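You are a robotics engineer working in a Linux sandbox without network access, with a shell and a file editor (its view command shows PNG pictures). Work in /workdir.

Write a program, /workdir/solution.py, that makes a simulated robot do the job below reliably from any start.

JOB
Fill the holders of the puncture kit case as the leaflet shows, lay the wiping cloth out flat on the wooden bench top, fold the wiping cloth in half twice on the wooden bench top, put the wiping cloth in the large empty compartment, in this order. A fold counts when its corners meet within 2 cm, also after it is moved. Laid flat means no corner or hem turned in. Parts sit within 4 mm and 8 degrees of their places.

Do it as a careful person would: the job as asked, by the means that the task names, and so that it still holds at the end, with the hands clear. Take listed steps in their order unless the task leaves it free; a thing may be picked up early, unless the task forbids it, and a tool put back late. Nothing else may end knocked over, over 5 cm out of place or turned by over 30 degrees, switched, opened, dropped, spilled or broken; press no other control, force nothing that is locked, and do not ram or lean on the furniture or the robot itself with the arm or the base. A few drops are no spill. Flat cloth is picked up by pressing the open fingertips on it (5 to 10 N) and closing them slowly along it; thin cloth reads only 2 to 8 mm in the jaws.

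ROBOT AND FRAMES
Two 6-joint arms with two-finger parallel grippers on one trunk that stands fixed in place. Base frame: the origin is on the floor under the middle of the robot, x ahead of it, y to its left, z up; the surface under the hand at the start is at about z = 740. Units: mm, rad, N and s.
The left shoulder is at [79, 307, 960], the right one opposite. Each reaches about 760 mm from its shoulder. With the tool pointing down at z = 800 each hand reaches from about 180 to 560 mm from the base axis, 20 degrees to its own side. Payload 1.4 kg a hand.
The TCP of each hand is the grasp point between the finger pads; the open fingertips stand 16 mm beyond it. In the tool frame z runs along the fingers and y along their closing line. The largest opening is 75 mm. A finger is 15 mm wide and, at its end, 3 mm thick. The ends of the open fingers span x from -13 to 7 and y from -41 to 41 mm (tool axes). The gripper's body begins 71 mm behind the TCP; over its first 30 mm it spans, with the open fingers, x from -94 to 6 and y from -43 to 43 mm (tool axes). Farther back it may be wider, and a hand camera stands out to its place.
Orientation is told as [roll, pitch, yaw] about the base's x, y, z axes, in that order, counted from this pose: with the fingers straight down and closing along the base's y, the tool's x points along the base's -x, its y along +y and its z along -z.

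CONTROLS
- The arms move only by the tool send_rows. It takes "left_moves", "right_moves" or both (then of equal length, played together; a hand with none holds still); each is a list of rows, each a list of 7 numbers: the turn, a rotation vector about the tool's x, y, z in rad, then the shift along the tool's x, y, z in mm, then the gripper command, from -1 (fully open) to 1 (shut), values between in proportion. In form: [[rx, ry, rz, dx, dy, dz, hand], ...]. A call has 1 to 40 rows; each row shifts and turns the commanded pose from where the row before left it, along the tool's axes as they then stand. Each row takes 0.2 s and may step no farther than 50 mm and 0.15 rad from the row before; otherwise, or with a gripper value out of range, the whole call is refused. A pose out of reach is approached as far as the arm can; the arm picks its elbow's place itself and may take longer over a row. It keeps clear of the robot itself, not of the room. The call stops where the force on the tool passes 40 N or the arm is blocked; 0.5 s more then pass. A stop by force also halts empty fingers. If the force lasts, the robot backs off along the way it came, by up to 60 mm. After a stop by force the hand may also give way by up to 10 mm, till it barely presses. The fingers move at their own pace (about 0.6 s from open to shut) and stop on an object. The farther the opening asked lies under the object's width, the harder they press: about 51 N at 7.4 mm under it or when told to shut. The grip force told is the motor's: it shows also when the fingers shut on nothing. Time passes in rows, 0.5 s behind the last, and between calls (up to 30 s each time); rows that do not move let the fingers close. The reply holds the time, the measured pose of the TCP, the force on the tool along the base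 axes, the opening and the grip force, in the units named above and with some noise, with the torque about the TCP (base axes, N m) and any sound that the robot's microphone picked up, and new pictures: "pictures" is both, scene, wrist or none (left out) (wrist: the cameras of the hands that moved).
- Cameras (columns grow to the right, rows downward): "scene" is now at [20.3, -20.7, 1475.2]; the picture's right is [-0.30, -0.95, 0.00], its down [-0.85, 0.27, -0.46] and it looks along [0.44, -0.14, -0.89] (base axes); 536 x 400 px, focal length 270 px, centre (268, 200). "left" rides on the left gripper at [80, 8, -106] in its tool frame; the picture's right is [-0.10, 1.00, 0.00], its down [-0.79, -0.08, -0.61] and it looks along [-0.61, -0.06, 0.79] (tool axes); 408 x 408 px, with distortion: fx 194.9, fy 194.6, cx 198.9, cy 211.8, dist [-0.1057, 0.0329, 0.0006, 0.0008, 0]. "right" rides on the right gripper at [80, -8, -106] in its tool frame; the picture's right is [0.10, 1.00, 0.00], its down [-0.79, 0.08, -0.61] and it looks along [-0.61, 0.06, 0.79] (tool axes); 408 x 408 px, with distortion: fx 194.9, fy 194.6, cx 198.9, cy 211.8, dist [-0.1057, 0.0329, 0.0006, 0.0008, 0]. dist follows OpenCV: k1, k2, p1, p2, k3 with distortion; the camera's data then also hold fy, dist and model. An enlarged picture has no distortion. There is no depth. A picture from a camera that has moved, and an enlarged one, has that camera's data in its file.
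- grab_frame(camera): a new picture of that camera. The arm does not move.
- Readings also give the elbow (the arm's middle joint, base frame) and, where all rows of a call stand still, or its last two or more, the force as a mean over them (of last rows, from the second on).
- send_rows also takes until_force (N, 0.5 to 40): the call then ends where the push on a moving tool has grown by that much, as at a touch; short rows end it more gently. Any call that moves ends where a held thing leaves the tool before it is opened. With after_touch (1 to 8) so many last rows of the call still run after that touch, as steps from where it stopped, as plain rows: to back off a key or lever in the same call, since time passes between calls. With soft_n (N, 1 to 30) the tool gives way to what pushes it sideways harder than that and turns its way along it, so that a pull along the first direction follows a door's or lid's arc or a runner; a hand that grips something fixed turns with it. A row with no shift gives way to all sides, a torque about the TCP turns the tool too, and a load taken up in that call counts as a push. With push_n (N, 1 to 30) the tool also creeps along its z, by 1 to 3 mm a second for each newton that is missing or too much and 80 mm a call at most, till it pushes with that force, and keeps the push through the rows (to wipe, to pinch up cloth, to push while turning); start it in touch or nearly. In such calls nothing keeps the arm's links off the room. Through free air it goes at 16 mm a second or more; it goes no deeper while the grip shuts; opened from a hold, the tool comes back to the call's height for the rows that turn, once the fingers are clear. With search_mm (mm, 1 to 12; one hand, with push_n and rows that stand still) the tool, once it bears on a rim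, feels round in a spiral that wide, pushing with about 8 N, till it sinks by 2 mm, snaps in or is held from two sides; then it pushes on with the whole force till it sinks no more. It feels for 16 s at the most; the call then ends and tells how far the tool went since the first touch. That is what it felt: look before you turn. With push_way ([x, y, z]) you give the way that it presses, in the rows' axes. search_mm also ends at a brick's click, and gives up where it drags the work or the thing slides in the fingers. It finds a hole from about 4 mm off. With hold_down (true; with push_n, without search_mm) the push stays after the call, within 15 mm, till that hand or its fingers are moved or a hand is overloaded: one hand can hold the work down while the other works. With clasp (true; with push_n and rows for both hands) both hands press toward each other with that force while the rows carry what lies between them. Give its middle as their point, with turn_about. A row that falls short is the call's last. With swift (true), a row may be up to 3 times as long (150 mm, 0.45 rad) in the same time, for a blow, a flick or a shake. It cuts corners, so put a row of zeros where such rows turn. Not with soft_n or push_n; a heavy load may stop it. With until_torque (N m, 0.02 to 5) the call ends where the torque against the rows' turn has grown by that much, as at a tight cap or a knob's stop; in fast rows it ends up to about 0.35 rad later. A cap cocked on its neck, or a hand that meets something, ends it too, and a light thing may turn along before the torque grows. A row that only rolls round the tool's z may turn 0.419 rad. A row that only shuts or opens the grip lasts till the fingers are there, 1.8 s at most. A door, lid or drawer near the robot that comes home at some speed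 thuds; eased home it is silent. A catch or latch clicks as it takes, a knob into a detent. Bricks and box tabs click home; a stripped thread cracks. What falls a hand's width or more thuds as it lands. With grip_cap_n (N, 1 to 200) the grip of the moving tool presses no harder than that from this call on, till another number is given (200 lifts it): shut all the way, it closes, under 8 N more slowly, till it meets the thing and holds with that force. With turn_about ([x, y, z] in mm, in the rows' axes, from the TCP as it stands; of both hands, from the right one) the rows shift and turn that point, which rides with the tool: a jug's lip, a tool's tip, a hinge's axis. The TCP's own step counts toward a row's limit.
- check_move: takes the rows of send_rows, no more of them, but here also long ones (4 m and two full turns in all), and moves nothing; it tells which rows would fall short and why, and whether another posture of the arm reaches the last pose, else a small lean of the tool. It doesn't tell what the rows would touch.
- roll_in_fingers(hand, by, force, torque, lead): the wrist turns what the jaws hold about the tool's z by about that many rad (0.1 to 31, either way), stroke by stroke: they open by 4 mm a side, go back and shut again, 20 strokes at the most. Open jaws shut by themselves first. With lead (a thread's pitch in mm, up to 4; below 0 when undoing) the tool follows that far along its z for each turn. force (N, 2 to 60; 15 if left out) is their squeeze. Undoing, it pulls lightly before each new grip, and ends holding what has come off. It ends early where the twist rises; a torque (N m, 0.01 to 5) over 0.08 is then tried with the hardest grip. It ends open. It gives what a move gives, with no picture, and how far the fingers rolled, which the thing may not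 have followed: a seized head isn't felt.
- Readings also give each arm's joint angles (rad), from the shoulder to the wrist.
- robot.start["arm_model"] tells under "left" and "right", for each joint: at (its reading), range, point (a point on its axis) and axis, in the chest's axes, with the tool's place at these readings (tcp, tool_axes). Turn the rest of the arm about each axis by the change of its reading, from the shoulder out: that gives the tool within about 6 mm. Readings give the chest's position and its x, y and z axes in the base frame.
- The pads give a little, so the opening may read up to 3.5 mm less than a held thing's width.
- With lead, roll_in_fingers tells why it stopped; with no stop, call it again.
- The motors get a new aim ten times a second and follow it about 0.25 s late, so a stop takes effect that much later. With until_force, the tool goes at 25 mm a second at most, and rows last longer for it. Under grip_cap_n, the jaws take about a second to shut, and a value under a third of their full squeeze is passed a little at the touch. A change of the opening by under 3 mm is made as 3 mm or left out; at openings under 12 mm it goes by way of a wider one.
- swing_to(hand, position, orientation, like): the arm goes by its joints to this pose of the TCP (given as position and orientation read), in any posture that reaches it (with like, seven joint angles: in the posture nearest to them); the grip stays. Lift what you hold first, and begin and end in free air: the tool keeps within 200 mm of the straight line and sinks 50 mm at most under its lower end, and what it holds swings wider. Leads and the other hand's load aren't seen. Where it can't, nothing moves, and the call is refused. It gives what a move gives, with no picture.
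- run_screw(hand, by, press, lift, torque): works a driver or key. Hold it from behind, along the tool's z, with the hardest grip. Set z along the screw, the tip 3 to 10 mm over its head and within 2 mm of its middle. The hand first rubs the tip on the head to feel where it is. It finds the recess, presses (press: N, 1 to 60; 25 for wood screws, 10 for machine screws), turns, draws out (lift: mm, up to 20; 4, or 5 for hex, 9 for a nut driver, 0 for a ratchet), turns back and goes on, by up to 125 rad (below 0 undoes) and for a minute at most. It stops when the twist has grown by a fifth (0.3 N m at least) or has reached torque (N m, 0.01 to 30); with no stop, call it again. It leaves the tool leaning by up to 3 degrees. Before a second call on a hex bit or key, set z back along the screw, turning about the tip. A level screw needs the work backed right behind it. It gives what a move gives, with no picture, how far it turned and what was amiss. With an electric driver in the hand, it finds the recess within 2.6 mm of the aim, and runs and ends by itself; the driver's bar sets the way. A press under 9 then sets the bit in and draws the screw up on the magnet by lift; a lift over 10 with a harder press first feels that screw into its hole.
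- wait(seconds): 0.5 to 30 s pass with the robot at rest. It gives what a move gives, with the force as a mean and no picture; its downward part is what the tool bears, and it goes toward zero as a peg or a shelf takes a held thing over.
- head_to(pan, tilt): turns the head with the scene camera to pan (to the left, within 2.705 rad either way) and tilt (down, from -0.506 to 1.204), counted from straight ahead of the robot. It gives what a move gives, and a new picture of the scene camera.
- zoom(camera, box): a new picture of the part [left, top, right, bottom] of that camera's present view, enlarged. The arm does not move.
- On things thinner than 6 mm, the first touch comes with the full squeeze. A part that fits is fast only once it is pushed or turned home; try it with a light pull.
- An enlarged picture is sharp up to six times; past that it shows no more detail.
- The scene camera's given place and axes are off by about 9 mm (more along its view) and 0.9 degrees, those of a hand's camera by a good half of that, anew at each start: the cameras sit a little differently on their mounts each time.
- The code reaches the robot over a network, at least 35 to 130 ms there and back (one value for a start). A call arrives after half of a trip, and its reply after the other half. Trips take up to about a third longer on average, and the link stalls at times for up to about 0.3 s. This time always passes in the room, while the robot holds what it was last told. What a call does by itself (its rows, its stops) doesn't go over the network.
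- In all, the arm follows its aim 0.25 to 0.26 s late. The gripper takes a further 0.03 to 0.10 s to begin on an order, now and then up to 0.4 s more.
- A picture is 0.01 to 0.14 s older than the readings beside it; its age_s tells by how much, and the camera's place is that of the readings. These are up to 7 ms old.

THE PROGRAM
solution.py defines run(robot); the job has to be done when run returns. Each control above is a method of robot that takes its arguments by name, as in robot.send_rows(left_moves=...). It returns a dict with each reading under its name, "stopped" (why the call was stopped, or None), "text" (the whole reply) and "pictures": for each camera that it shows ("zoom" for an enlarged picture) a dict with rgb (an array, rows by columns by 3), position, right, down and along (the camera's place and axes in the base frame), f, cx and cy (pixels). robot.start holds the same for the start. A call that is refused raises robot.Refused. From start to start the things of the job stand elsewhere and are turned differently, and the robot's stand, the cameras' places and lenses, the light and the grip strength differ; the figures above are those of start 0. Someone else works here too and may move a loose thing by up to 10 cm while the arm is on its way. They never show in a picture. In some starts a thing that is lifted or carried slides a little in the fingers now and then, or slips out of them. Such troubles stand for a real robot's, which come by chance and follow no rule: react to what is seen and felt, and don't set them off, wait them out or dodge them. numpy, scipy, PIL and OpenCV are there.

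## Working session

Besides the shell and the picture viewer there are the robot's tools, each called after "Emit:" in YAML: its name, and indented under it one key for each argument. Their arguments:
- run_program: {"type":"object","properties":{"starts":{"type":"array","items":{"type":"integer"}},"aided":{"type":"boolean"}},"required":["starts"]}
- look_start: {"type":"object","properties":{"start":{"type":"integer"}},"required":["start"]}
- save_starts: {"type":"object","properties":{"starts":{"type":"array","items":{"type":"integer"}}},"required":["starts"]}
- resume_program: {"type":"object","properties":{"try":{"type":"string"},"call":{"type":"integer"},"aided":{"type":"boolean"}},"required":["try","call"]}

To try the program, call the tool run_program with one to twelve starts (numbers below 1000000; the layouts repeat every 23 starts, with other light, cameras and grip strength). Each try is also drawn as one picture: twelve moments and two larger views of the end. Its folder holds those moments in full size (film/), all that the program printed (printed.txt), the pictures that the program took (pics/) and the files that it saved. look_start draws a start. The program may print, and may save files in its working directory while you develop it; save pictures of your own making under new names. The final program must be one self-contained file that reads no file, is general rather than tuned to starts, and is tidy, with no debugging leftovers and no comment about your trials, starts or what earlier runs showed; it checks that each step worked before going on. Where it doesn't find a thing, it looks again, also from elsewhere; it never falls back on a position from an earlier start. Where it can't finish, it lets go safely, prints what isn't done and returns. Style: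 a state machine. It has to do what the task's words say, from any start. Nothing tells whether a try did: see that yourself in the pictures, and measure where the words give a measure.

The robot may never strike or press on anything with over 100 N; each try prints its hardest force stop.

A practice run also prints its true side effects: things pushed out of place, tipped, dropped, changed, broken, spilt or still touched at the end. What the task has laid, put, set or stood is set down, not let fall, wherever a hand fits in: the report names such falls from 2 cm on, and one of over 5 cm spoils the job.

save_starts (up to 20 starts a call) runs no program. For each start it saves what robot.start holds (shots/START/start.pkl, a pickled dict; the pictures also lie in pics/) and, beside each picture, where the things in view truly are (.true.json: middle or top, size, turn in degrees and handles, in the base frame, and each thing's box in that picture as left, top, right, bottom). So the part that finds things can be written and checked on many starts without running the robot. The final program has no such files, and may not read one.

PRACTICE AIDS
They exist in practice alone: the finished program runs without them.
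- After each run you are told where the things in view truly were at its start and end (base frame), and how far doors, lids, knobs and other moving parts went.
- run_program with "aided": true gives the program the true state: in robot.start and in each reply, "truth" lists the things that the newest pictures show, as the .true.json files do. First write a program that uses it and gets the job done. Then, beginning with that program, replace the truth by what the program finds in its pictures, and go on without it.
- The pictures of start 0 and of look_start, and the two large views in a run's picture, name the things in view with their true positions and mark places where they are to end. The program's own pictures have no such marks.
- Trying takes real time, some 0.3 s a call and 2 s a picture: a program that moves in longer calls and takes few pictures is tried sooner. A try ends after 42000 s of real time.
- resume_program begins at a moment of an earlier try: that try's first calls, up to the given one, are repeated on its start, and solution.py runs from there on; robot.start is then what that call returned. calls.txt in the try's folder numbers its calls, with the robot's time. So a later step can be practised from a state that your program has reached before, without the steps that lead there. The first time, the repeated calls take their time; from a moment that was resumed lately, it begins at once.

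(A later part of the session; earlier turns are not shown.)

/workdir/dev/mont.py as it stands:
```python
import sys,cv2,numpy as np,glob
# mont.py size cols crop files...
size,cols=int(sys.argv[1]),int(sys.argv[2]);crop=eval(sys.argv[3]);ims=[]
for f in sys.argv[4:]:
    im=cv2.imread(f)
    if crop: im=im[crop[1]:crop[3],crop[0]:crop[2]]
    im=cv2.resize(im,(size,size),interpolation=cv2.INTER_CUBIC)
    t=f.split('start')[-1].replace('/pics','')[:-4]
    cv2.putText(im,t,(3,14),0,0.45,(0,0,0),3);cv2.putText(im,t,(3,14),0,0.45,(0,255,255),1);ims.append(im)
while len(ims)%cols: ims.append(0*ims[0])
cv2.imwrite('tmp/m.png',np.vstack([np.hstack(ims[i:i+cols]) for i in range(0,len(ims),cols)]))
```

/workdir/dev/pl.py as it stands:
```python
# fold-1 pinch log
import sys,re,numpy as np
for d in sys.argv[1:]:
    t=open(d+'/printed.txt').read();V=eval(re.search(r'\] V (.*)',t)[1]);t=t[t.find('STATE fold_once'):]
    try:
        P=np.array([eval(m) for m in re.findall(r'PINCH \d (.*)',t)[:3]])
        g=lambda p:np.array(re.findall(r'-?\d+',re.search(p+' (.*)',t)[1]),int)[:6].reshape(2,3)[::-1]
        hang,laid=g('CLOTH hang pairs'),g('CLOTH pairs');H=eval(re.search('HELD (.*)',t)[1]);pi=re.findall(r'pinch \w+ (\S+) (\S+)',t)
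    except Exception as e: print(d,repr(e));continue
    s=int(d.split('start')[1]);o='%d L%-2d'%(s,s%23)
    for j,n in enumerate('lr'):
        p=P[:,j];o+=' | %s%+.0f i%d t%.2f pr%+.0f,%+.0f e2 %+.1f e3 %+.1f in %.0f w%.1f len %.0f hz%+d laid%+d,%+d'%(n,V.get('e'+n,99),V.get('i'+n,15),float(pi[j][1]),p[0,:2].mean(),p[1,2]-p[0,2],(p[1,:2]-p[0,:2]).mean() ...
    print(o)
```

Emit:
run_program:
  starts: [220,221,228,206,188,201,175,163,172,187,197,156]
  aided: true

```text
start 220: the program ran to its end; ended at 218 s after 166 calls; force stops 0; side effects: wiping cloth is still touched; picture: runs/140_start220/film.png
truly, at the start (base frame, mm): puncture kit case middle [459.0, -105.0, 751.0], turned -79.0 degrees; tyre lever middle [478.0, 270.0, 755.0], turned 139.0 degrees; tyre lever middle [447.0, 151.0, 755.0], turned -80.0 degrees; gas cartridge middle [439.0, 194.0, 760.0], turned -80.0 degrees; gas cartridge middle [454.0, 105.0, 760.0], turned -80.0 degrees; patch tin middle [352.0, 98.0, 760.0], turned -52.0 degrees; spoke key middle [321.0, 170.0, 757.0], turned -160.0 degrees; glue bottle middle [317.0, 236.0, 775.0], turned -124.0 degrees; wiping cloth middle [710.0, 244.0, 755.0], its own corners [[736.0, 271.0, 747.0], [775.0, 217.0, 741.0], [625.0, 151.0, 741.0], [617.0, 343.0, 741.0]], 32% lying open; wooden bench top top [640.0, -250.0, 740.0], turned -90.0 degrees; large empty compartment top [553.0, -87.0, 744.0], turned -79.0 degrees; puncture parts board middle [384.0, 162.0, 746.0], turned -80.0 degrees
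truly, at the end (base frame, mm): puncture kit case middle [406.0, -534.0, 751.0], turned -79.0 degrees; tyre lever middle [478.0, 270.0, 755.0], turned 139.0 degrees; tyre lever middle [447.0, 151.0, 755.0], turned -80.0 degrees; gas cartridge middle [439.0, 194.0, 760.0], turned -80.0 degrees; gas cartridge middle [454.0, 105.0, 760.0], turned -80.0 degrees; patch tin middle [352.0, 98.0, 760.0], turned -52.0 degrees; spoke key middle [321.0, 170.0, 757.0], turned -160.0 degrees; glue bottle middle [317.0, 236.0, 775.0], turned -124.0 degrees; wiping cloth middle [442.0, -154.0, 743.0], its own corners [[502.0, -12.0, 743.0], [497.0, -282.0, 743.0], [491.0, -306.0, 741.0], [526.0, -32.0, 742.0]], 52% lying open; wooden bench top top [640.0, -250.0, 740.0], turned -90.0 degrees; large empty compartment top [500.0, -515.0, 744.0], turned -79.0 degrees; puncture parts board middle [384.0, 162.0, 746.0], turned -80.0 degrees

start 221: the program ran to its end; ended at 283 s after 220 calls; force stops 0; side effects: wiping cloth is still touched; picture: runs/140_start221/film.png
truly, at the start (base frame, mm): puncture kit case middle [474.0, -106.0, 751.0], turned -79.0 degrees; tyre lever middle [464.0, 243.0, 755.0], turned -94.0 degrees; tyre lever middle [458.0, 154.0, 755.0], turned -94.0 degrees; gas cartridge middle [427.0, 200.0, 760.0], turned 79.0 degrees; gas cartridge middle [455.0, 108.0, 760.0], turned -94.0 degrees; patch tin middle [362.0, 126.0, 760.0], turned 83.0 degrees; spoke key middle [330.0, 193.0, 757.0], turned -94.0 degrees; glue bottle middle [318.0, 270.0, 775.0], turned 12.0 degrees; wiping cloth middle [653.0, 198.0, 759.0], its own corners [[687.0, 237.0, 744.0], [715.0, 177.0, 741.0], [569.0, 144.0, 741.0], [565.0, 292.0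, 741.0]], 27% lying open; large empty compartment top [568.0, -87.0, 744.0], turned -79.0 degrees; torch middle [489.0, 744.0, 970.0], turned 1.0 degrees; puncture parts board middle [399.0, 179.0, 746.0], turned -94.0 degrees
truly, at the end (base frame, mm): puncture kit case middle [396.0, -497.0, 751.0], turned -78.0 degrees; tyre lever middle [464.0, 243.0, 755.0], turned -94.0 degrees; tyre lever middle [458.0, 154.0, 755.0], turned -94.0 degrees; gas cartridge middle [427.0, 200.0, 760.0], turned 79.0 degrees; gas cartridge middle [455.0, 108.0, 760.0], turned -94.0 degrees; patch tin middle [362.0, 126.0, 760.0], turned 83.0 degrees; spoke key middle [330.0, 193.0, 757.0], turned -94.0 degrees; glue bottle middle [318.0, 270.0, 775.0], turned 12.0 degrees; wiping cloth middle [424.0, -119.0, 743.0], its own corners [[493.0, 14.0, 744.0], [473.0, -251.0, 743.0], [492.0, -252.0, 741.0], [491.0, 18.0, 741.0]], 50% lying open; wooden bench top top [640.0, -250.0, 740.0], turned -90.0 degrees; large empty compartment top [490.0, -477.0, 744.0], turned -78.0 degrees; puncture parts board middle [399.0, 179.0, 746.0], turned -94.0 degrees

start 228: the program ran to its end; ended at 188 s after 150 calls; force stops 0; side effects: wiping cloth is still touched; picture: runs/140_start228/film.png
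truly, at the start (base frame, mm): puncture kit case middle [356.0, -215.0, 751.0], turned -87.0 degrees; tyre lever middle [309.0, 179.0, 754.0], turned 17.0 degrees; tyre lever middle [309.0, 54.0, 755.0], turned -95.0 degrees; gas cartridge middle [313.0, 97.0, 760.0], turned -95.0 degrees; gas cartridge middle [338.0, 3.0, 760.0], turned -101.0 degrees; patch tin middle [177.0, 26.0, 760.0], turned -95.0 degrees; spoke key middle [198.0, 103.0, 757.0], turned 41.0 degrees; glue bottle middle [225.0, 152.0, 775.0], turned -173.0 degrees; wiping cloth middle [576.0, 206.0, 759.0], its own corners [[622.0, 229.0, 741.0], [639.0, 157.0, 741.0], [488.0, 156.0, 744.0], [541.0, 276.0, 692.0]], 26% lying open; wooden bench top top [540.0, -350.0, 740.0], turned -90.0 degrees; large empty compartment top [452.0, -210.0, 744.0], turned -87.0 degrees; puncture parts board middle [251.0, 80.0, 746.0], turned -95.0 degrees
truly, at the end (base frame, mm): puncture kit case middle [405.0, -579.0, 751.0], turned -86.0 degrees; tyre lever middle [309.0, 179.0, 754.0], turned 17.0 degrees; tyre lever middle [309.0, 54.0, 755.0], turned -95.0 degrees; gas cartridge middle [313.0, 97.0, 760.0], turned -95.0 degrees; gas cartridge middle [338.0, 3.0, 760.0], turned -101.0 degrees; patch tin middle [177.0, 26.0, 760.0], turned -95.0 degrees; spoke key middle [198.0, 103.0, 757.0], turned 41.0 degrees; glue bottle middle [225.0, 152.0, 775.0], turned -173.0 degrees; wiping cloth middle [442.0, -220.0, 742.0], its own corners [[510.0, -89.0, 745.0], [484.0, -360.0, 741.0], [518.0, -352.0, 741.0], [504.0, -76.0, 741.0]], 53% lying open; wooden bench top top [540.0, -350.0, 740.0], turned -90.0 degrees; large empty compartment top [501.0, -573.0, 744.0], turned -86.0 degrees; torch middle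 [389.0, 644.0, 970.0], turned 1.0 degrees; puncture parts board middle [251.0, 80.0, 746.0], turned -95.0 degrees

start 206: the program ran to its end; ended at 196 s after 148 calls; force stops 0; side effects: wiping cloth is still touched; picture: runs/140_start206/film.png
truly, at the start (base frame, mm): puncture kit case middle [432.0, 53.0, 751.0], turned -95.0 degrees; tyre lever middle [376.0, 385.0, 755.0], turned -91.0 degrees; tyre lever middle [374.0, 295.0, 755.0], turned -91.0 degrees; gas cartridge middle [375.0, 338.0, 760.0], turned -91.0 degrees; gas cartridge middle [373.0, 248.0, 760.0], turned -91.0 degrees; patch tin middle [268.0, 251.0, 760.0], turned -46.0 degrees; spoke key middle [236.0, 325.0, 757.0], turned -61.0 degrees; glue bottle middle [286.0, 395.0, 775.0], turned -111.0 degrees; wiping cloth middle [595.0, 408.0, 756.0], its own corners [[633.0, 449.0, 741.0], [672.0, 394.0, 741.0], [527.0, 317.0, 741.0], [534.0, 515.0, 741.0]], 30% lying open; wooden bench top top [590.0, -100.0, 740.0], turned -90.0 degrees; large empty compartment top [528.0, 44.0, 744.0], turned -95.0 degrees; puncture parts board middle [314.0, 318.0, 746.0], turned -91.0 degrees
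truly, at the end (base frame, mm): puncture kit case middle [398.0, -389.0, 751.0], turned -95.0 degrees; tyre lever middle [376.0, 385.0, 755.0], turned -91.0 degrees; tyre lever middle [374.0, 295.0, 755.0], turned -91.0 degrees; gas cartridge middle [375.0, 338.0, 760.0], turned -91.0 degrees; gas cartridge middle [373.0, 248.0, 760.0], turned -91.0 degrees; patch tin middle [268.0, 251.0, 760.0], turned -46.0 degrees; spoke key middle [236.0, 325.0, 757.0], turned -61.0 degrees; glue bottle middle [286.0, 395.0, 775.0], turned -111.0 degrees; wiping cloth middle [438.0, -25.0, 743.0], its own corners [[497.0, 118.0, 742.0], [494.0, -154.0, 743.0], [489.0, -174.0, 741.0], [523.0, 96.0, 741.0]], 52% lying open; wooden bench top top [590.0, -100.0, 740.0], turned -90.0 degrees; puncture parts board middle [314.0, 318.0, 746.0], turned -91.0 degrees

start 188: the program ran to its end; ended at 198 s after 147 calls; force stops 0; side effects: wiping cloth is still touched; picture: runs/140_start188/film.png
truly, at the start (base frame, mm): puncture kit case middle [402.0, 99.0, 751.0], turned -89.0 degrees; tyre lever middle [377.0, 389.0, 755.0], turned -91.0 degrees; tyre lever middle [375.0, 299.0, 755.0], turned -91.0 degrees; gas cartridge middle [295.0, 396.0, 760.0], turned 173.0 degrees; gas cartridge middle [374.0, 252.0, 760.0], turned -91.0 degrees; patch tin middle [244.0, 263.0, 760.0], turned -91.0 degrees; spoke key middle [245.0, 333.0, 757.0], turned -91.0 degrees; glue bottle middle [247.0, 392.0, 775.0], turned -91.0 degrees; wiping cloth middle [573.0, 433.0, 753.0], its own corners [[617.0, 457.0, 744.0], [635.0, 392.0, 741.0], [452.0, 383.0, 741.0], [500.0, 545.0, 722.0]], 32% lying open; wooden bench top top [590.0, -100.0, 740.0], turned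 -90.0 degrees; large empty compartment top [498.0, 101.0, 744.0], turned -89.0 degrees; puncture parts board middle [315.0, 322.0, 746.0], turned -91.0 degrees
truly, at the end (base frame, mm): puncture kit case middle [400.0, -384.0, 751.0], turned -88.0 degrees; tyre lever middle [377.0, 389.0, 755.0], turned -91.0 degrees; tyre lever middle [375.0, 299.0, 755.0], turned -91.0 degrees; gas cartridge middle [295.0, 396.0, 760.0], turned 173.0 degrees; gas cartridge middle [374.0, 252.0, 760.0], turned -91.0 degrees; patch tin middle [244.0, 263.0, 760.0], turned -91.0 degrees; spoke key middle [245.0, 333.0, 757.0], turned -91.0 degrees; glue bottle middle [247.0, 392.0, 775.0], turned -91.0 degrees; wiping cloth middle [440.0, -32.0, 742.0], its own corners [[511.0, 102.0, 745.0], [497.0, -165.0, 743.0], [496.0, -173.0, 741.0], [509.0, 102.0, 741.0]], 51% lying open; wooden bench top top [590.0, -100.0, 740.0], turned -90.0 degrees; puncture parts board middle [315.0, 322.0, 746.0], turned -91.0 degrees

start 201: the program ran to its end; ended at 220 s after 161 calls; force stops 0; side effects: wiping cloth is still touched; picture: runs/140_start201/film.png
truly, at the start (base frame, mm): puncture kit case middle [409.0, -114.0, 751.0], turned -92.0 degrees; tyre lever middle [371.0, 211.0, 755.0], turned -60.0 degrees; tyre lever middle [351.0, 94.0, 755.0], turned -91.0 degrees; gas cartridge middle [352.0, 138.0, 760.0], turned -91.0 degrees; gas cartridge middle [350.0, 48.0, 760.0], turned -91.0 degrees; patch tin middle [220.0, 57.0, 760.0], turned -91.0 degrees; spoke key middle [221.0, 127.0, 757.0], turned -91.0 degrees; glue bottle middle [232.0, 195.0, 775.0], turned 37.0 degrees; wiping cloth middle [613.0, 208.0, 762.0], its own corners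 [[634.0, 223.0, 741.0], [677.0, 130.0, 741.0], [525.0, 161.0, 745.0], [582.0, 321.0, 742.0]], 27% lying open; wooden bench top top [540.0, -300.0, 740.0], turned -90.0 degrees; large empty compartment top [505.0, -118.0, 744.0], turned -92.0 degrees; puncture parts board middle [291.0, 117.0, 746.0], turned -91.0 degrees
truly, at the end (base frame, mm): puncture kit case middle [396.0, -533.0, 751.0], turned -92.0 degrees; tyre lever middle [371.0, 211.0, 755.0], turned -60.0 degrees; tyre lever middle [351.0, 94.0, 755.0], turned -91.0 degrees; gas cartridge middle [352.0, 138.0, 760.0], turned -91.0 degrees; gas cartridge middle [350.0, 48.0, 760.0], turned -91.0 degrees; patch tin middle [220.0, 57.0, 760.0], turned -91.0 degrees; spoke key middle [221.0, 127.0, 757.0], turned -91.0 degrees; glue bottle middle [232.0, 195.0, 775.0], turned 37.0 degrees; wiping cloth middle [438.0, -175.0, 743.0], its own corners [[503.0, -39.0, 745.0], [492.0, -309.0, 753.0], [499.0, -314.0, 741.0], [503.0, -38.0, 741.0]], 49% lying open; wooden bench top top [540.0, -300.0, 740.0], turned -90.0 degrees; large empty compartment top [492.0, -536.0, 744.0], turned -92.0 degrees; puncture parts board middle [291.0, 117.0, 746.0], turned -91.0 degrees

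start 175: the program ran to its end; ended at 217 s after 175 calls; force stops 0; side effects: wiping cloth is still touched; picture: runs/140_start175/film.png
truly, at the start (base frame, mm): puncture kit case middle [474.0, -106.0, 751.0], turned -79.0 degrees; tyre lever middle [464.0, 243.0, 755.0], turned -94.0 degrees; tyre lever middle [458.0, 154.0, 755.0], turned -94.0 degrees; gas cartridge middle [427.0, 200.0, 760.0], turned 79.0 degrees; gas cartridge middle [455.0, 108.0, 760.0], turned -94.0 degrees; patch tin middle [362.0, 126.0, 760.0], turned 83.0 degrees; spoke key middle [330.0, 193.0, 757.0], turned -94.0 degrees; glue bottle middle [318.0, 270.0, 775.0], turned 12.0 degrees; wiping cloth middle [653.0, 198.0, 759.0], its own corners [[687.0, 237.0, 744.0], [715.0, 177.0, 741.0], [569.0, 144.0, 741.0], [565.0, 292.0, 741.0]], 27% lying open; wooden bench top top [640.0, -250.0, 740.0], turned -90.0 degrees; large empty compartment top [568.0, -87.0, 744.0], turned -79.0 degrees; torch middle [489.0, 744.0, 970.0], turned 1.0 degrees; puncture parts board middle [399.0, 179.0, 746.0], turned -94.0 degrees
truly, at the end (base frame, mm): puncture kit case middle [401.0, -500.0, 751.0], turned -78.0 degrees; tyre lever middle [464.0, 243.0, 755.0], turned -94.0 degrees; tyre lever middle [458.0, 154.0, 755.0], turned -94.0 degrees; gas cartridge middle [427.0, 200.0, 760.0], turned 79.0 degrees; gas cartridge middle [455.0, 108.0, 760.0], turned -94.0 degrees; patch tin middle [362.0, 126.0, 760.0], turned 83.0 degrees; spoke key middle [330.0, 193.0, 757.0], turned -94.0 degrees; glue bottle middle [318.0, 270.0, 775.0], turned 12.0 degrees; wiping cloth middle [429.0, -120.0, 743.0], its own corners [[496.0, 17.0, 745.0], [494.0, -248.0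, 742.0], [493.0, -255.0, 741.0], [492.0, 16.0, 741.0]], 50% lying open; wooden bench top top [640.0, -250.0, 740.0], turned -90.0 degrees; large empty compartment top [495.0, -480.0, 744.0], turned -78.0 degrees; puncture parts board middle [399.0, 179.0, 746.0], turned -94.0 degrees

start 163: the program ran to its end; ended at 221 s after 164 calls; force stops 0; side effects: wiping cloth is still touched; picture: runs/140_start163/film.png
truly, at the start (base frame, mm): puncture kit case middle [339.0, -52.0, 751.0], turned -91.0 degrees; tyre lever middle [395.0, 105.0, 755.0], turned -90.0 degrees; tyre lever middle [330.0, 153.0, 755.0], turned -90.0 degrees; gas cartridge middle [330.0, 197.0, 760.0], turned -90.0 degrees; gas cartridge middle [284.0, 100.0, 760.0], turned -61.0 degrees; patch tin middle [349.0, 258.0, 760.0], turned -45.0 degrees; spoke key middle [248.0, 238.0, 757.0], turned 10.0 degrees; glue bottle middle [182.0, 129.0, 775.0], turned -170.0 degrees; wiping cloth middle [555.0, 296.0, 757.0], its own corners [[578.0, 324.0, 744.0], [626.0, 273.0, 741.0], [494.0, 244.0, 741.0], [462.0, 387.0, 739.0]], 27% lying open; wooden bench top top [540.0, -250.0, 740.0], turned -90.0 degrees; large empty compartment top [435.0, -54.0, 744.0], turned -91.0 degrees; puncture parts board middle [270.0, 175.0, 746.0], turned -90.0 degrees
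truly, at the end (base frame, mm): puncture kit case middle [404.0, -472.0, 751.0], turned -91.0 degrees; tyre lever middle [395.0, 105.0, 755.0], turned -90.0 degrees; tyre lever middle [330.0, 153.0, 755.0], turned -90.0 degrees; gas cartridge middle [330.0, 197.0, 760.0], turned -90.0 degrees; gas cartridge middle [284.0, 100.0, 760.0], turned -61.0 degrees; patch tin middle [349.0, 258.0, 760.0], turned -45.0 degrees; spoke key middle [248.0, 238.0, 757.0], turned 10.0 degrees; glue bottle middle [182.0, 129.0, 775.0], turned -170.0 degrees; wiping cloth middle [442.0, -114.0, 743.0], its own corners [[503.0, 25.0, 745.0], [508.0, -241.0, 745.0], [507.0, -245.0, 741.0], [501.0, 23.0, 743.0]], 51% lying open; wooden bench top top [540.0, -250.0, 740.0], turned -90.0 degrees; puncture parts board middle [270.0, 175.0, 746.0], turned -90.0 degrees

start 172: the program ran to its end; ended at 234 s after 182 calls; force stops 0; side effects: wiping cloth is still touched; picture: runs/140_start172/film.png
truly, at the start (base frame, mm): puncture kit case middle [453.0, -28.0, 751.0], turned -99.0 degrees; tyre lever middle [367.0, 325.0, 754.0], turned -34.0 degrees; tyre lever middle [385.0, 202.0, 755.0], turned -93.0 degrees; gas cartridge middle [387.0, 245.0, 760.0], turned -93.0 degrees; gas cartridge middle [383.0, 155.0, 760.0], turned -93.0 degrees; patch tin middle [268.0, 177.0, 760.0], turned 42.0 degrees; spoke key middle [289.0, 240.0, 757.0], turned 93.0 degrees; glue bottle middle [291.0, 293.0, 775.0], turned -9.0 degrees; wiping cloth middle [601.0, 311.0, 757.0], its own corners [[632.0, 347.0, 745.0], [666.0, 295.0, 741.0], [518.0, 282.0, 741.0], [532.0, 416.0, 741.0]], 28% lying open; wooden bench top top [590.0, -200.0, 740.0], turned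 -90.0 degrees; large empty compartment top [547.0, -44.0, 744.0], turned -99.0 degrees; puncture parts board middle [326.0, 226.0, 746.0], turned -93.0 degrees
truly, at the end (base frame, mm): puncture kit case middle [405.0, -433.0, 751.0], turned -99.0 degrees; tyre lever middle [367.0, 325.0, 754.0], turned -34.0 degrees; tyre lever middle [385.0, 202.0, 755.0], turned -93.0 degrees; gas cartridge middle [387.0, 245.0, 760.0], turned -93.0 degrees; gas cartridge middle [383.0, 155.0, 760.0], turned -93.0 degrees; patch tin middle [268.0, 177.0, 760.0], turned 42.0 degrees; spoke key middle [289.0, 240.0, 757.0], turned 93.0 degrees; glue bottle middle [291.0, 293.0, 775.0], turned -9.0 degrees; wiping cloth middle [442.0, -69.0, 743.0], its own corners [[505.0, 73.0, 744.0], [504.0, -199.0, 744.0], [502.0, -209.0, 741.0], [512.0, 62.0, 741.0]], 51% lying open; wooden bench top top [590.0, -200.0, 740.0], turned -90.0 degrees; puncture parts board middle [326.0, 226.0, 746.0], turned -93.0 degrees

start 187: the program ran to its end; ended at 189 s after 151 calls; force stops 0; side effects: wiping cloth is still touched; picture: runs/140_start187/film.png
truly, at the start (base frame, mm): puncture kit case middle [405.0, 43.0, 751.0], turned -99.0 degrees; tyre lever middle [410.0, 389.0, 755.0], turned -95.0 degrees; tyre lever middle [403.0, 299.0, 755.0], turned -95.0 degrees; gas cartridge middle [254.0, 332.0, 760.0], turned -10.0 degrees; gas cartridge middle [399.0, 253.0, 760.0], turned -95.0 degrees; patch tin middle [306.0, 260.0, 760.0], turned -108.0 degrees; spoke key middle [314.0, 348.0, 757.0], turned -84.0 degrees; glue bottle middle [325.0, 407.0, 775.0], turned 8.0 degrees; wiping cloth middle [566.0, 362.0, 757.0], its own corners [[594.0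, 386.0, 741.0], [639.0, 339.0, 741.0], [472.0, 297.0, 741.0], [508.0, 484.0, 741.0]], 31% lying open; wooden bench top top [590.0, -100.0, 740.0], turned -90.0 degrees; large empty compartment top [500.0, 28.0, 744.0], turned -99.0 degrees; puncture parts board middle [345.0, 326.0, 746.0], turned -95.0 degrees
truly, at the end (base frame, mm): puncture kit case middle [402.0, -401.0, 751.0], turned -99.0 degrees; tyre lever middle [410.0, 389.0, 755.0], turned -95.0 degrees; tyre lever middle [403.0, 299.0, 755.0], turned -95.0 degrees; gas cartridge middle [254.0, 332.0, 760.0], turned -10.0 degrees; gas cartridge middle [399.0, 253.0, 760.0], turned -95.0 degrees; patch tin middle [306.0, 260.0, 760.0], turned -108.0 degrees; spoke key middle [314.0, 348.0, 757.0], turned -84.0 degrees; glue bottle middle [325.0, 407.0, 775.0], turned 8.0 degrees; wiping cloth middle [439.0, -21.0, 743.0], its own corners [[506.0, 116.0, 745.0], [498.0, -157.0, 750.0], [496.0, -160.0, 742.0], [505.0, 113.0, 741.0]], 50% lying open; wooden bench top top [590.0, -100.0, 740.0], turned -90.0 degrees; puncture parts board middle [345.0, 326.0, 746.0], turned -95.0 degrees

start 197: the program ran to its end; ended at 228 s after 172 calls; force stops 0; side effects: wiping cloth is still touched; picture: runs/140_start197/film.png
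truly, at the start (base frame, mm): puncture kit case middle [459.0, -105.0, 751.0], turned -79.0 degrees; tyre lever middle [478.0, 270.0, 755.0], turned 139.0 degrees; tyre lever middle [447.0, 151.0, 755.0], turned -80.0 degrees; gas cartridge middle [439.0, 194.0, 760.0], turned -80.0 degrees; gas cartridge middle [454.0, 105.0, 760.0], turned -80.0 degrees; patch tin middle [352.0, 98.0, 760.0], turned -52.0 degrees; spoke key middle [321.0, 170.0, 757.0], turned -160.0 degrees; glue bottle middle [317.0, 236.0, 775.0], turned -124.0 degrees; wiping cloth middle [710.0, 244.0, 755.0], its own corners [[736.0, 271.0, 747.0], [775.0, 217.0, 741.0], [625.0, 151.0, 741.0], [617.0, 343.0, 741.0]], 32% lying open; wooden bench top top [640.0, -250.0, 740.0], turned -90.0 degrees; large empty compartment top [553.0, -87.0, 744.0], turned -79.0 degrees; puncture parts board middle [384.0, 162.0, 746.0], turned -80.0 degrees
truly, at the end (base frame, mm): puncture kit case middle [402.0, -528.0, 751.0], turned -78.0 degrees; tyre lever middle [478.0, 270.0, 755.0], turned 139.0 degrees; tyre lever middle [447.0, 151.0, 755.0], turned -80.0 degrees; gas cartridge middle [439.0, 194.0, 760.0], turned -80.0 degrees; gas cartridge middle [454.0, 105.0, 760.0], turned -80.0 degrees; patch tin middle [352.0, 98.0, 760.0], turned -52.0 degrees; spoke key middle [321.0, 170.0, 757.0], turned -160.0 degrees; glue bottle middle [317.0, 236.0, 775.0], turned -124.0 degrees; wiping cloth middle [439.0, -150.0, 743.0], its own corners [[508.0, -14.0, 743.0], [497.0, -283.0, 743.0], [494.0, -294.0, 741.0], [506.0, -19.0, 741.0]], 51% lying open; wooden bench top top [640.0, -250.0, 740.0], turned -90.0 degrees; large empty compartment top [496.0, -508.0, 744.0], turned -78.0 degrees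; puncture parts board middle [384.0, 162.0, 746.0], turned -80.0 degrees

start 156: the program ran to its end; ended at 243 s after 185 calls; force stops 0; side effects: wiping cloth is still touched; picture: runs/140_start156/film.png
truly, at the start (base frame, mm): puncture kit case middle [446.0, -235.0, 751.0], turned 96.0 degrees; tyre lever middle [417.0, 121.0, 751.0], turned -80.0 degrees; tyre lever middle [401.0, -4.0, 755.0], turned -90.0 degrees; gas cartridge middle [401.0, 40.0, 760.0], turned -90.0 degrees; gas cartridge middle [416.0, -50.0, 760.0], turned -89.0 degrees; patch tin middle [280.0, -66.0, 760.0], turned 153.0 degrees; spoke key middle [314.0, 18.0, 757.0], turned -87.0 degrees; glue bottle middle [291.0, 154.0, 753.0], turned 1.0 degrees; wiping cloth middle [609.0, 126.0, 755.0], its own corners [[681.0, 136.0, 741.0], [662.0, 65.0, 741.0], [499.0, 109.0, 743.0], [626.0, 236.0, 727.0]], 30% lying open; large empty compartment top [350.0, -246.0, 744.0], turned 96.0 degrees; torch middle [439.0, 594.0, 970.0], turned 1.0 degrees; puncture parts board middle [341.0, 18.0, 746.0], turned -90.0 degrees
truly, at the end (base frame, mm): puncture kit case middle [414.0, -641.0, 751.0], turned 98.0 degrees; tyre lever middle [417.0, 121.0, 751.0], turned -80.0 degrees; tyre lever middle [401.0, -4.0, 755.0], turned -90.0 degrees; gas cartridge middle [401.0, 40.0, 760.0], turned -90.0 degrees; gas cartridge middle [416.0, -50.0, 760.0], turned -89.0 degrees; patch tin middle [280.0, -66.0, 760.0], turned 153.0 degrees; spoke key middle [314.0, 18.0, 757.0], turned -87.0 degrees; glue bottle middle [291.0, 154.0, 753.0], turned 1.0 degrees; wiping cloth middle [442.0, -266.0, 742.0], its own corners [[498.0, -123.0, 745.0], [511.0, -396.0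, 742.0], [509.0, -404.0, 741.0], [499.0, -127.0, 742.0]], 51% lying open; wooden bench top top [590.0, -400.0, 740.0], turned -90.0 degrees; torch middle [439.0, 594.0, 970.0], turned 1.0 degrees; puncture parts board middle [341.0, 18.0, 746.0], turned -90.0 degrees
```

```bash
cd /workdir && python3 dev/pl.py runs/140_start*
```

```text
156 L18 | l+0 i15 t0.40 pr+0,-2 e2 -11.5 e3 -9.7 in 13 w2.1 len 117 hz+5 laid+1,-4 | r+4 i15 t0.00 pr+1,-1 e2 +2.0 e3 +3.9 in 32 w2.1 len 120 hz+3 laid-2,-8
163 L2  | l+2 i15 t0.16 pr+0,-1 e2 +0.9 e3 +2.0 in 27 w1.9 len 118 hz+2 laid-2,-2 | r+4 i15 t0.00 pr+0,-2 e2 -1.2 e3 +3.1 in 31 w1.9 len 114 hz+5 laid-1,-4
172 L11 | l+8 i15 t0.16 pr+0,-2 e2 -1.1 e3 +1.0 in 48 w2.3 len 109 hz+10 laid+7,-11 | r+2 i15 t-0.08 pr+0,+2 e2 -0.1 e3 +1.8 in 28 w1.9 len 119 hz+6 laid-2,-10
175 L14 | l+0 i15 t0.16 pr+0,-2 e2 -1.1 e3 +0.3 in 28 w2.2 len 120 hz+2 laid-4,-1 | r-4 i15 t0.00 pr+0,+0 e2 -2.1 e3 +0.5 in 29 w2.2 len 117 hz+4 laid-1,-7
187 L3  | l+4 i15 t0.16 pr+0,-2 e2 +9.8 e3 +10.6 in 12 w1.9 len 118 hz+4 laid-1,-3 | r+2 i15 t-0.08 pr+0,-1 e2 +1.1 e3 +5.0 in 30 w1.9 len 116 hz+2 laid-2,-3
188 L4  | l+2 i15 t0.16 pr+0,-2 e2 +3.5 e3 +6.4 in 21 w2.0 len 120 hz+2 laid-2,+0 | r-6 i15 t0.00 pr+0,+0 e2 -3.0 e3 -4.7 in 31 w2.0 len 118 hz+1 laid-1,-8
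197 L13 | l+2 i15 t0.08 pr+0,-1 e2 +1.0 e3 +2.7 in 29 w2.1 len 117 hz+1 laid-2,-5 | r+4 i15 t-0.16 pr+0,-2 e2 +0.1 e3 +2.9 in 31 w2.1 len 123 hz+0 laid-3,-11
201 L17 | l-2 i15 t0.16 pr+1,+0 e2 -1.8 e3 +0.1 in 24 w2.1 len 114 hz+5 laid+0,+1 | r-2 i15 t0.00 pr+0,-1 e2 -3.5 e3 -0.6 in 32 w2.1 len 114 hz+9 laid+7,-5
206 L22 | l+8 i15 t0.16 pr+0,-0 e2 -2.2 e3 -2.7 in 27 w2.8 len 110 hz+31 laid+26,-22 | r-6 i15 t0.00 pr+0,+0 e2 -2.4 e3 -1.3 in 33 w2.8 len 120 hz-2 laid-5,-20
220 L13 | l+8 i15 t0.16 pr+0,+0 e2 -4.6 e3 -4.3 in 26 w2.0 len 103 hz+27 laid+24,-20 | r-2 i15 t0.00 pr+0,-3 e2 -2.7 e3 -0.8 in 28 w2.0 len 120 hz+1 laid-6,-24
221 L14 | l+2 i15 t0.16 pr+0,-0 e2 -1.5 e3 -0.1 in 29 w2.1 len 123 hz+2 laid-2,+4 | r+2 i15 t0.00 pr+0,+2 e2 +4.4 e3 +3.0 in 44 w2.3 len 103 hz+14 laid+19,-1
228 L21 | l+8 i15 t0.16 pr+0,+0 e2 +2.8 e3 +5.3 in 28 w1.9 len 114 hz+2 laid-6,+13 | r+6 i15 t0.00 pr+0,+2 e2 -2.5 e3 -4.5 in 30 w1.9 len 101 hz+34 laid+34,+8
```

```bash
cd /workdir && python3 dev/mont.py 300 4 None runs/140_start{172,163,206,228}/*pin1left.jpg runs/140_start{172,163,206,228}/*pin3left.jpg; for s in 172 163 221 228; do grep -h "PINCH\|NOTE" runs/140_start$s/printed.txt | tail -4 | cut -c1-110; done; grep -n "^FINGER" -A6 src/*.py | cut -c1-170
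```

```text
[159 211s] PINCH 1 [[0.0, 0.0, -0.8, 39.5], [0.0, 0.0, -4.2, 40.3]]
[163 214s] PINCH 2 [[22.7, -24.9, -2.4, 2.3], [13.8, -14.1, -2.0, 2.3]]
[165 216s] PINCH 3 [[22.9, -26.9, -3.0, 2.3], [10.5, -17.0, -5.1, 1.9]]
[141 196s] PINCH 1 [[0.0, 0.0, 0.2, 40.3], [0.0, 0.0, -3.4, 40.0]]
[145 199s] PINCH 2 [[14.2, -12.4, -0.7, 1.9], [14.2, -16.7, -5.8, 2.2]]
[147 201s] PINCH 3 [[13.3, -13.0, -1.8, 1.9], [14.6, -15.8, -3.7, 1.9]]
[196 256s] PINCH 1 [[0.0, 0.0, -0.7, 40.5], [0.0, 0.0, 0.3, 39.7]]
[199 261s] NOTE send_rows stopped in row 7 (right hand): the held thing left the tool; the commanded pose is n
[201 262s] PINCH 2 [[13.2, -16.1, -1.1, 2.1], [26.5, -17.6, 2.6, 2.3]]
[203 264s] PINCH 3 [[13.2, -15.7, -1.1, 2.1], [25.0, -25.0, -3.0, 2.3]]
[127 166s] PINCH 1 [[0.0, 0.0, -2.7, 39.9], [0.0, 0.0, -0.1, 39.9]]
[131 169s] PINCH 2 [[16.7, -11.1, -2.7, 1.9], [12.6, -17.7, 2.2, 1.9]]
[133 170s] PINCH 3 [[16.7, -10.1, -2.0, 1.9], [12.0, -18.9, 1.1, 1.9]]
src/10_arm.py:16:FINGERTIP = np.array([7.0, 1.7, 15.5])  # in the tool frame, y counted from the pad
src/10_arm.py-17-TIPS = np.array([1.5, 0.0, 16.0])  # between the ends of the fingers
src/10_arm.py:18:FINGER = [np.array([[7, 0, 16], [7, 3.2, 16], [-4, 0, 16], [-4, 3.2, 16],
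src/10_arm.py-19-                    [6, 0, -17], [6, 10.5, -17], [-38, 0, -17], [-38, 10.5, -17]], float),
src/10_arm.py-20-          np.array([[6, 0, -17], [6, 10.5, -17], [-38, 0, -17], [-38, 10.5, -17],
src/10_arm.py-21-                    [6, 0, -68], [6, 32, -68], [-80, 0, -68], [-80, 32, -68]], float)]
src/10_arm.py-22-PALM = np.array([[x, y, z] for x in (-94, 6) for y in (-50, 50) for z in (-62, -125)], float)
src/10_arm.py-23-# One side of the wrist, the camera and a finger: middle, radius, whether it moves with the finger
src/10_arm.py-24-HAND_BALLS = np.concatenate([np.linspace(*ends, 7) for ends in (
```

View /workdir/tmp/m.png

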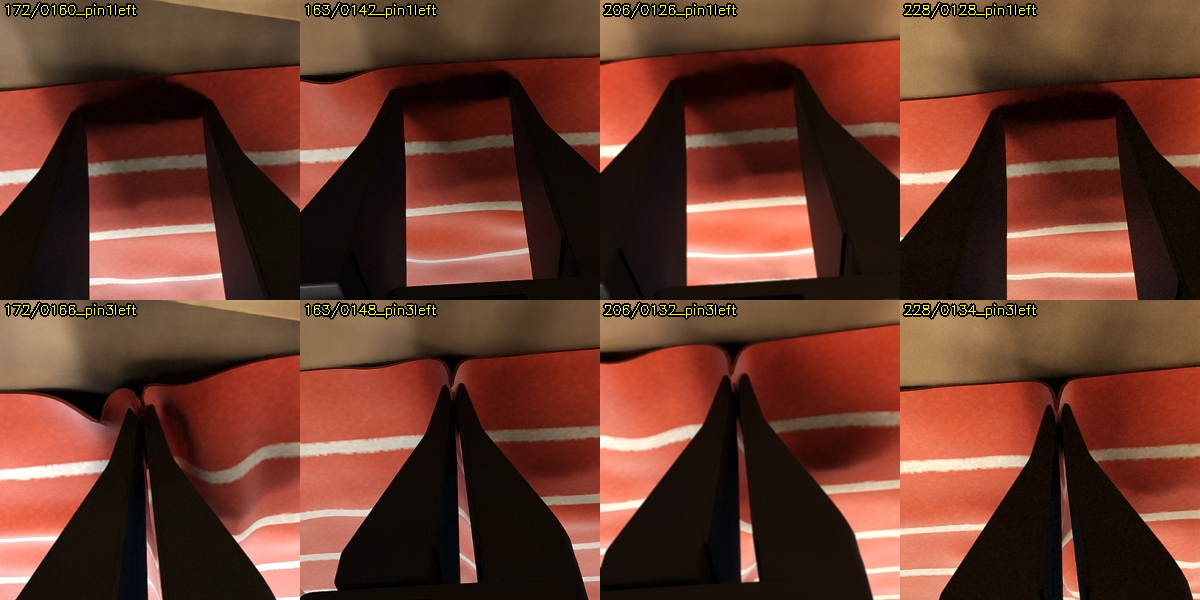

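```bash
cd /workdir && ls src && grep -n 'V.get' src/*.py && wc -l src/*.py
```

```text
00_head.py
10_arm.py
20_view.py
30_case.py
35_board.py
40_parts.py
50_cloth.py
55_layout.py
60_calib.py
70_rig.py
80_job.py
82_planner.py
83_filler.py
85_clothhands.py
87_clothwork.py
90_machine.py
src/85_clothhands.py:145:                     for hand, grip in self.hover(cloth, grips, V.get("open", 40.0), sight).items()}
src/87_clothwork.py:201:        places = {"left": cloth.halfway(left - along * V.get("il", 15), facing) - facing * V.get("el", 1.5),
src/87_clothwork.py:202:                  "right": cloth.halfway(right + along * V.get("ir", 15), facing) - facing * V.get("er", 0)}
src/87_clothwork.py:223:        end = left - along * (V.get("short", 7.5) - self.curl) + inward * V.get("in2", 16) + EZ * 10
src/87_clothwork.py:277:        gate, bend = (end - level(diagonal + V.get("W", 0.17)) * run * share for share in (1, 1.3))
src/87_clothwork.py:283:            yaw = np.interp(step, (70, 110), (heading(point - tail), diagonal - V.get("Y", 0.05)))
   105 src/00_head.py
   140 src/10_arm.py
   214 src/20_view.py
   142 src/30_case.py
    42 src/35_board.py
   237 src/40_parts.py
   200 src/50_cloth.py
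    82 src/55_layout.py
   132 src/60_calib.py
   260 src/70_rig.py
   132 src/80_job.py
   136 src/82_planner.py
   418 src/83_filler.py
   227 src/85_clothhands.py
   312 src/87_clothwork.py
   172 src/90_machine.py
  2951 total
```

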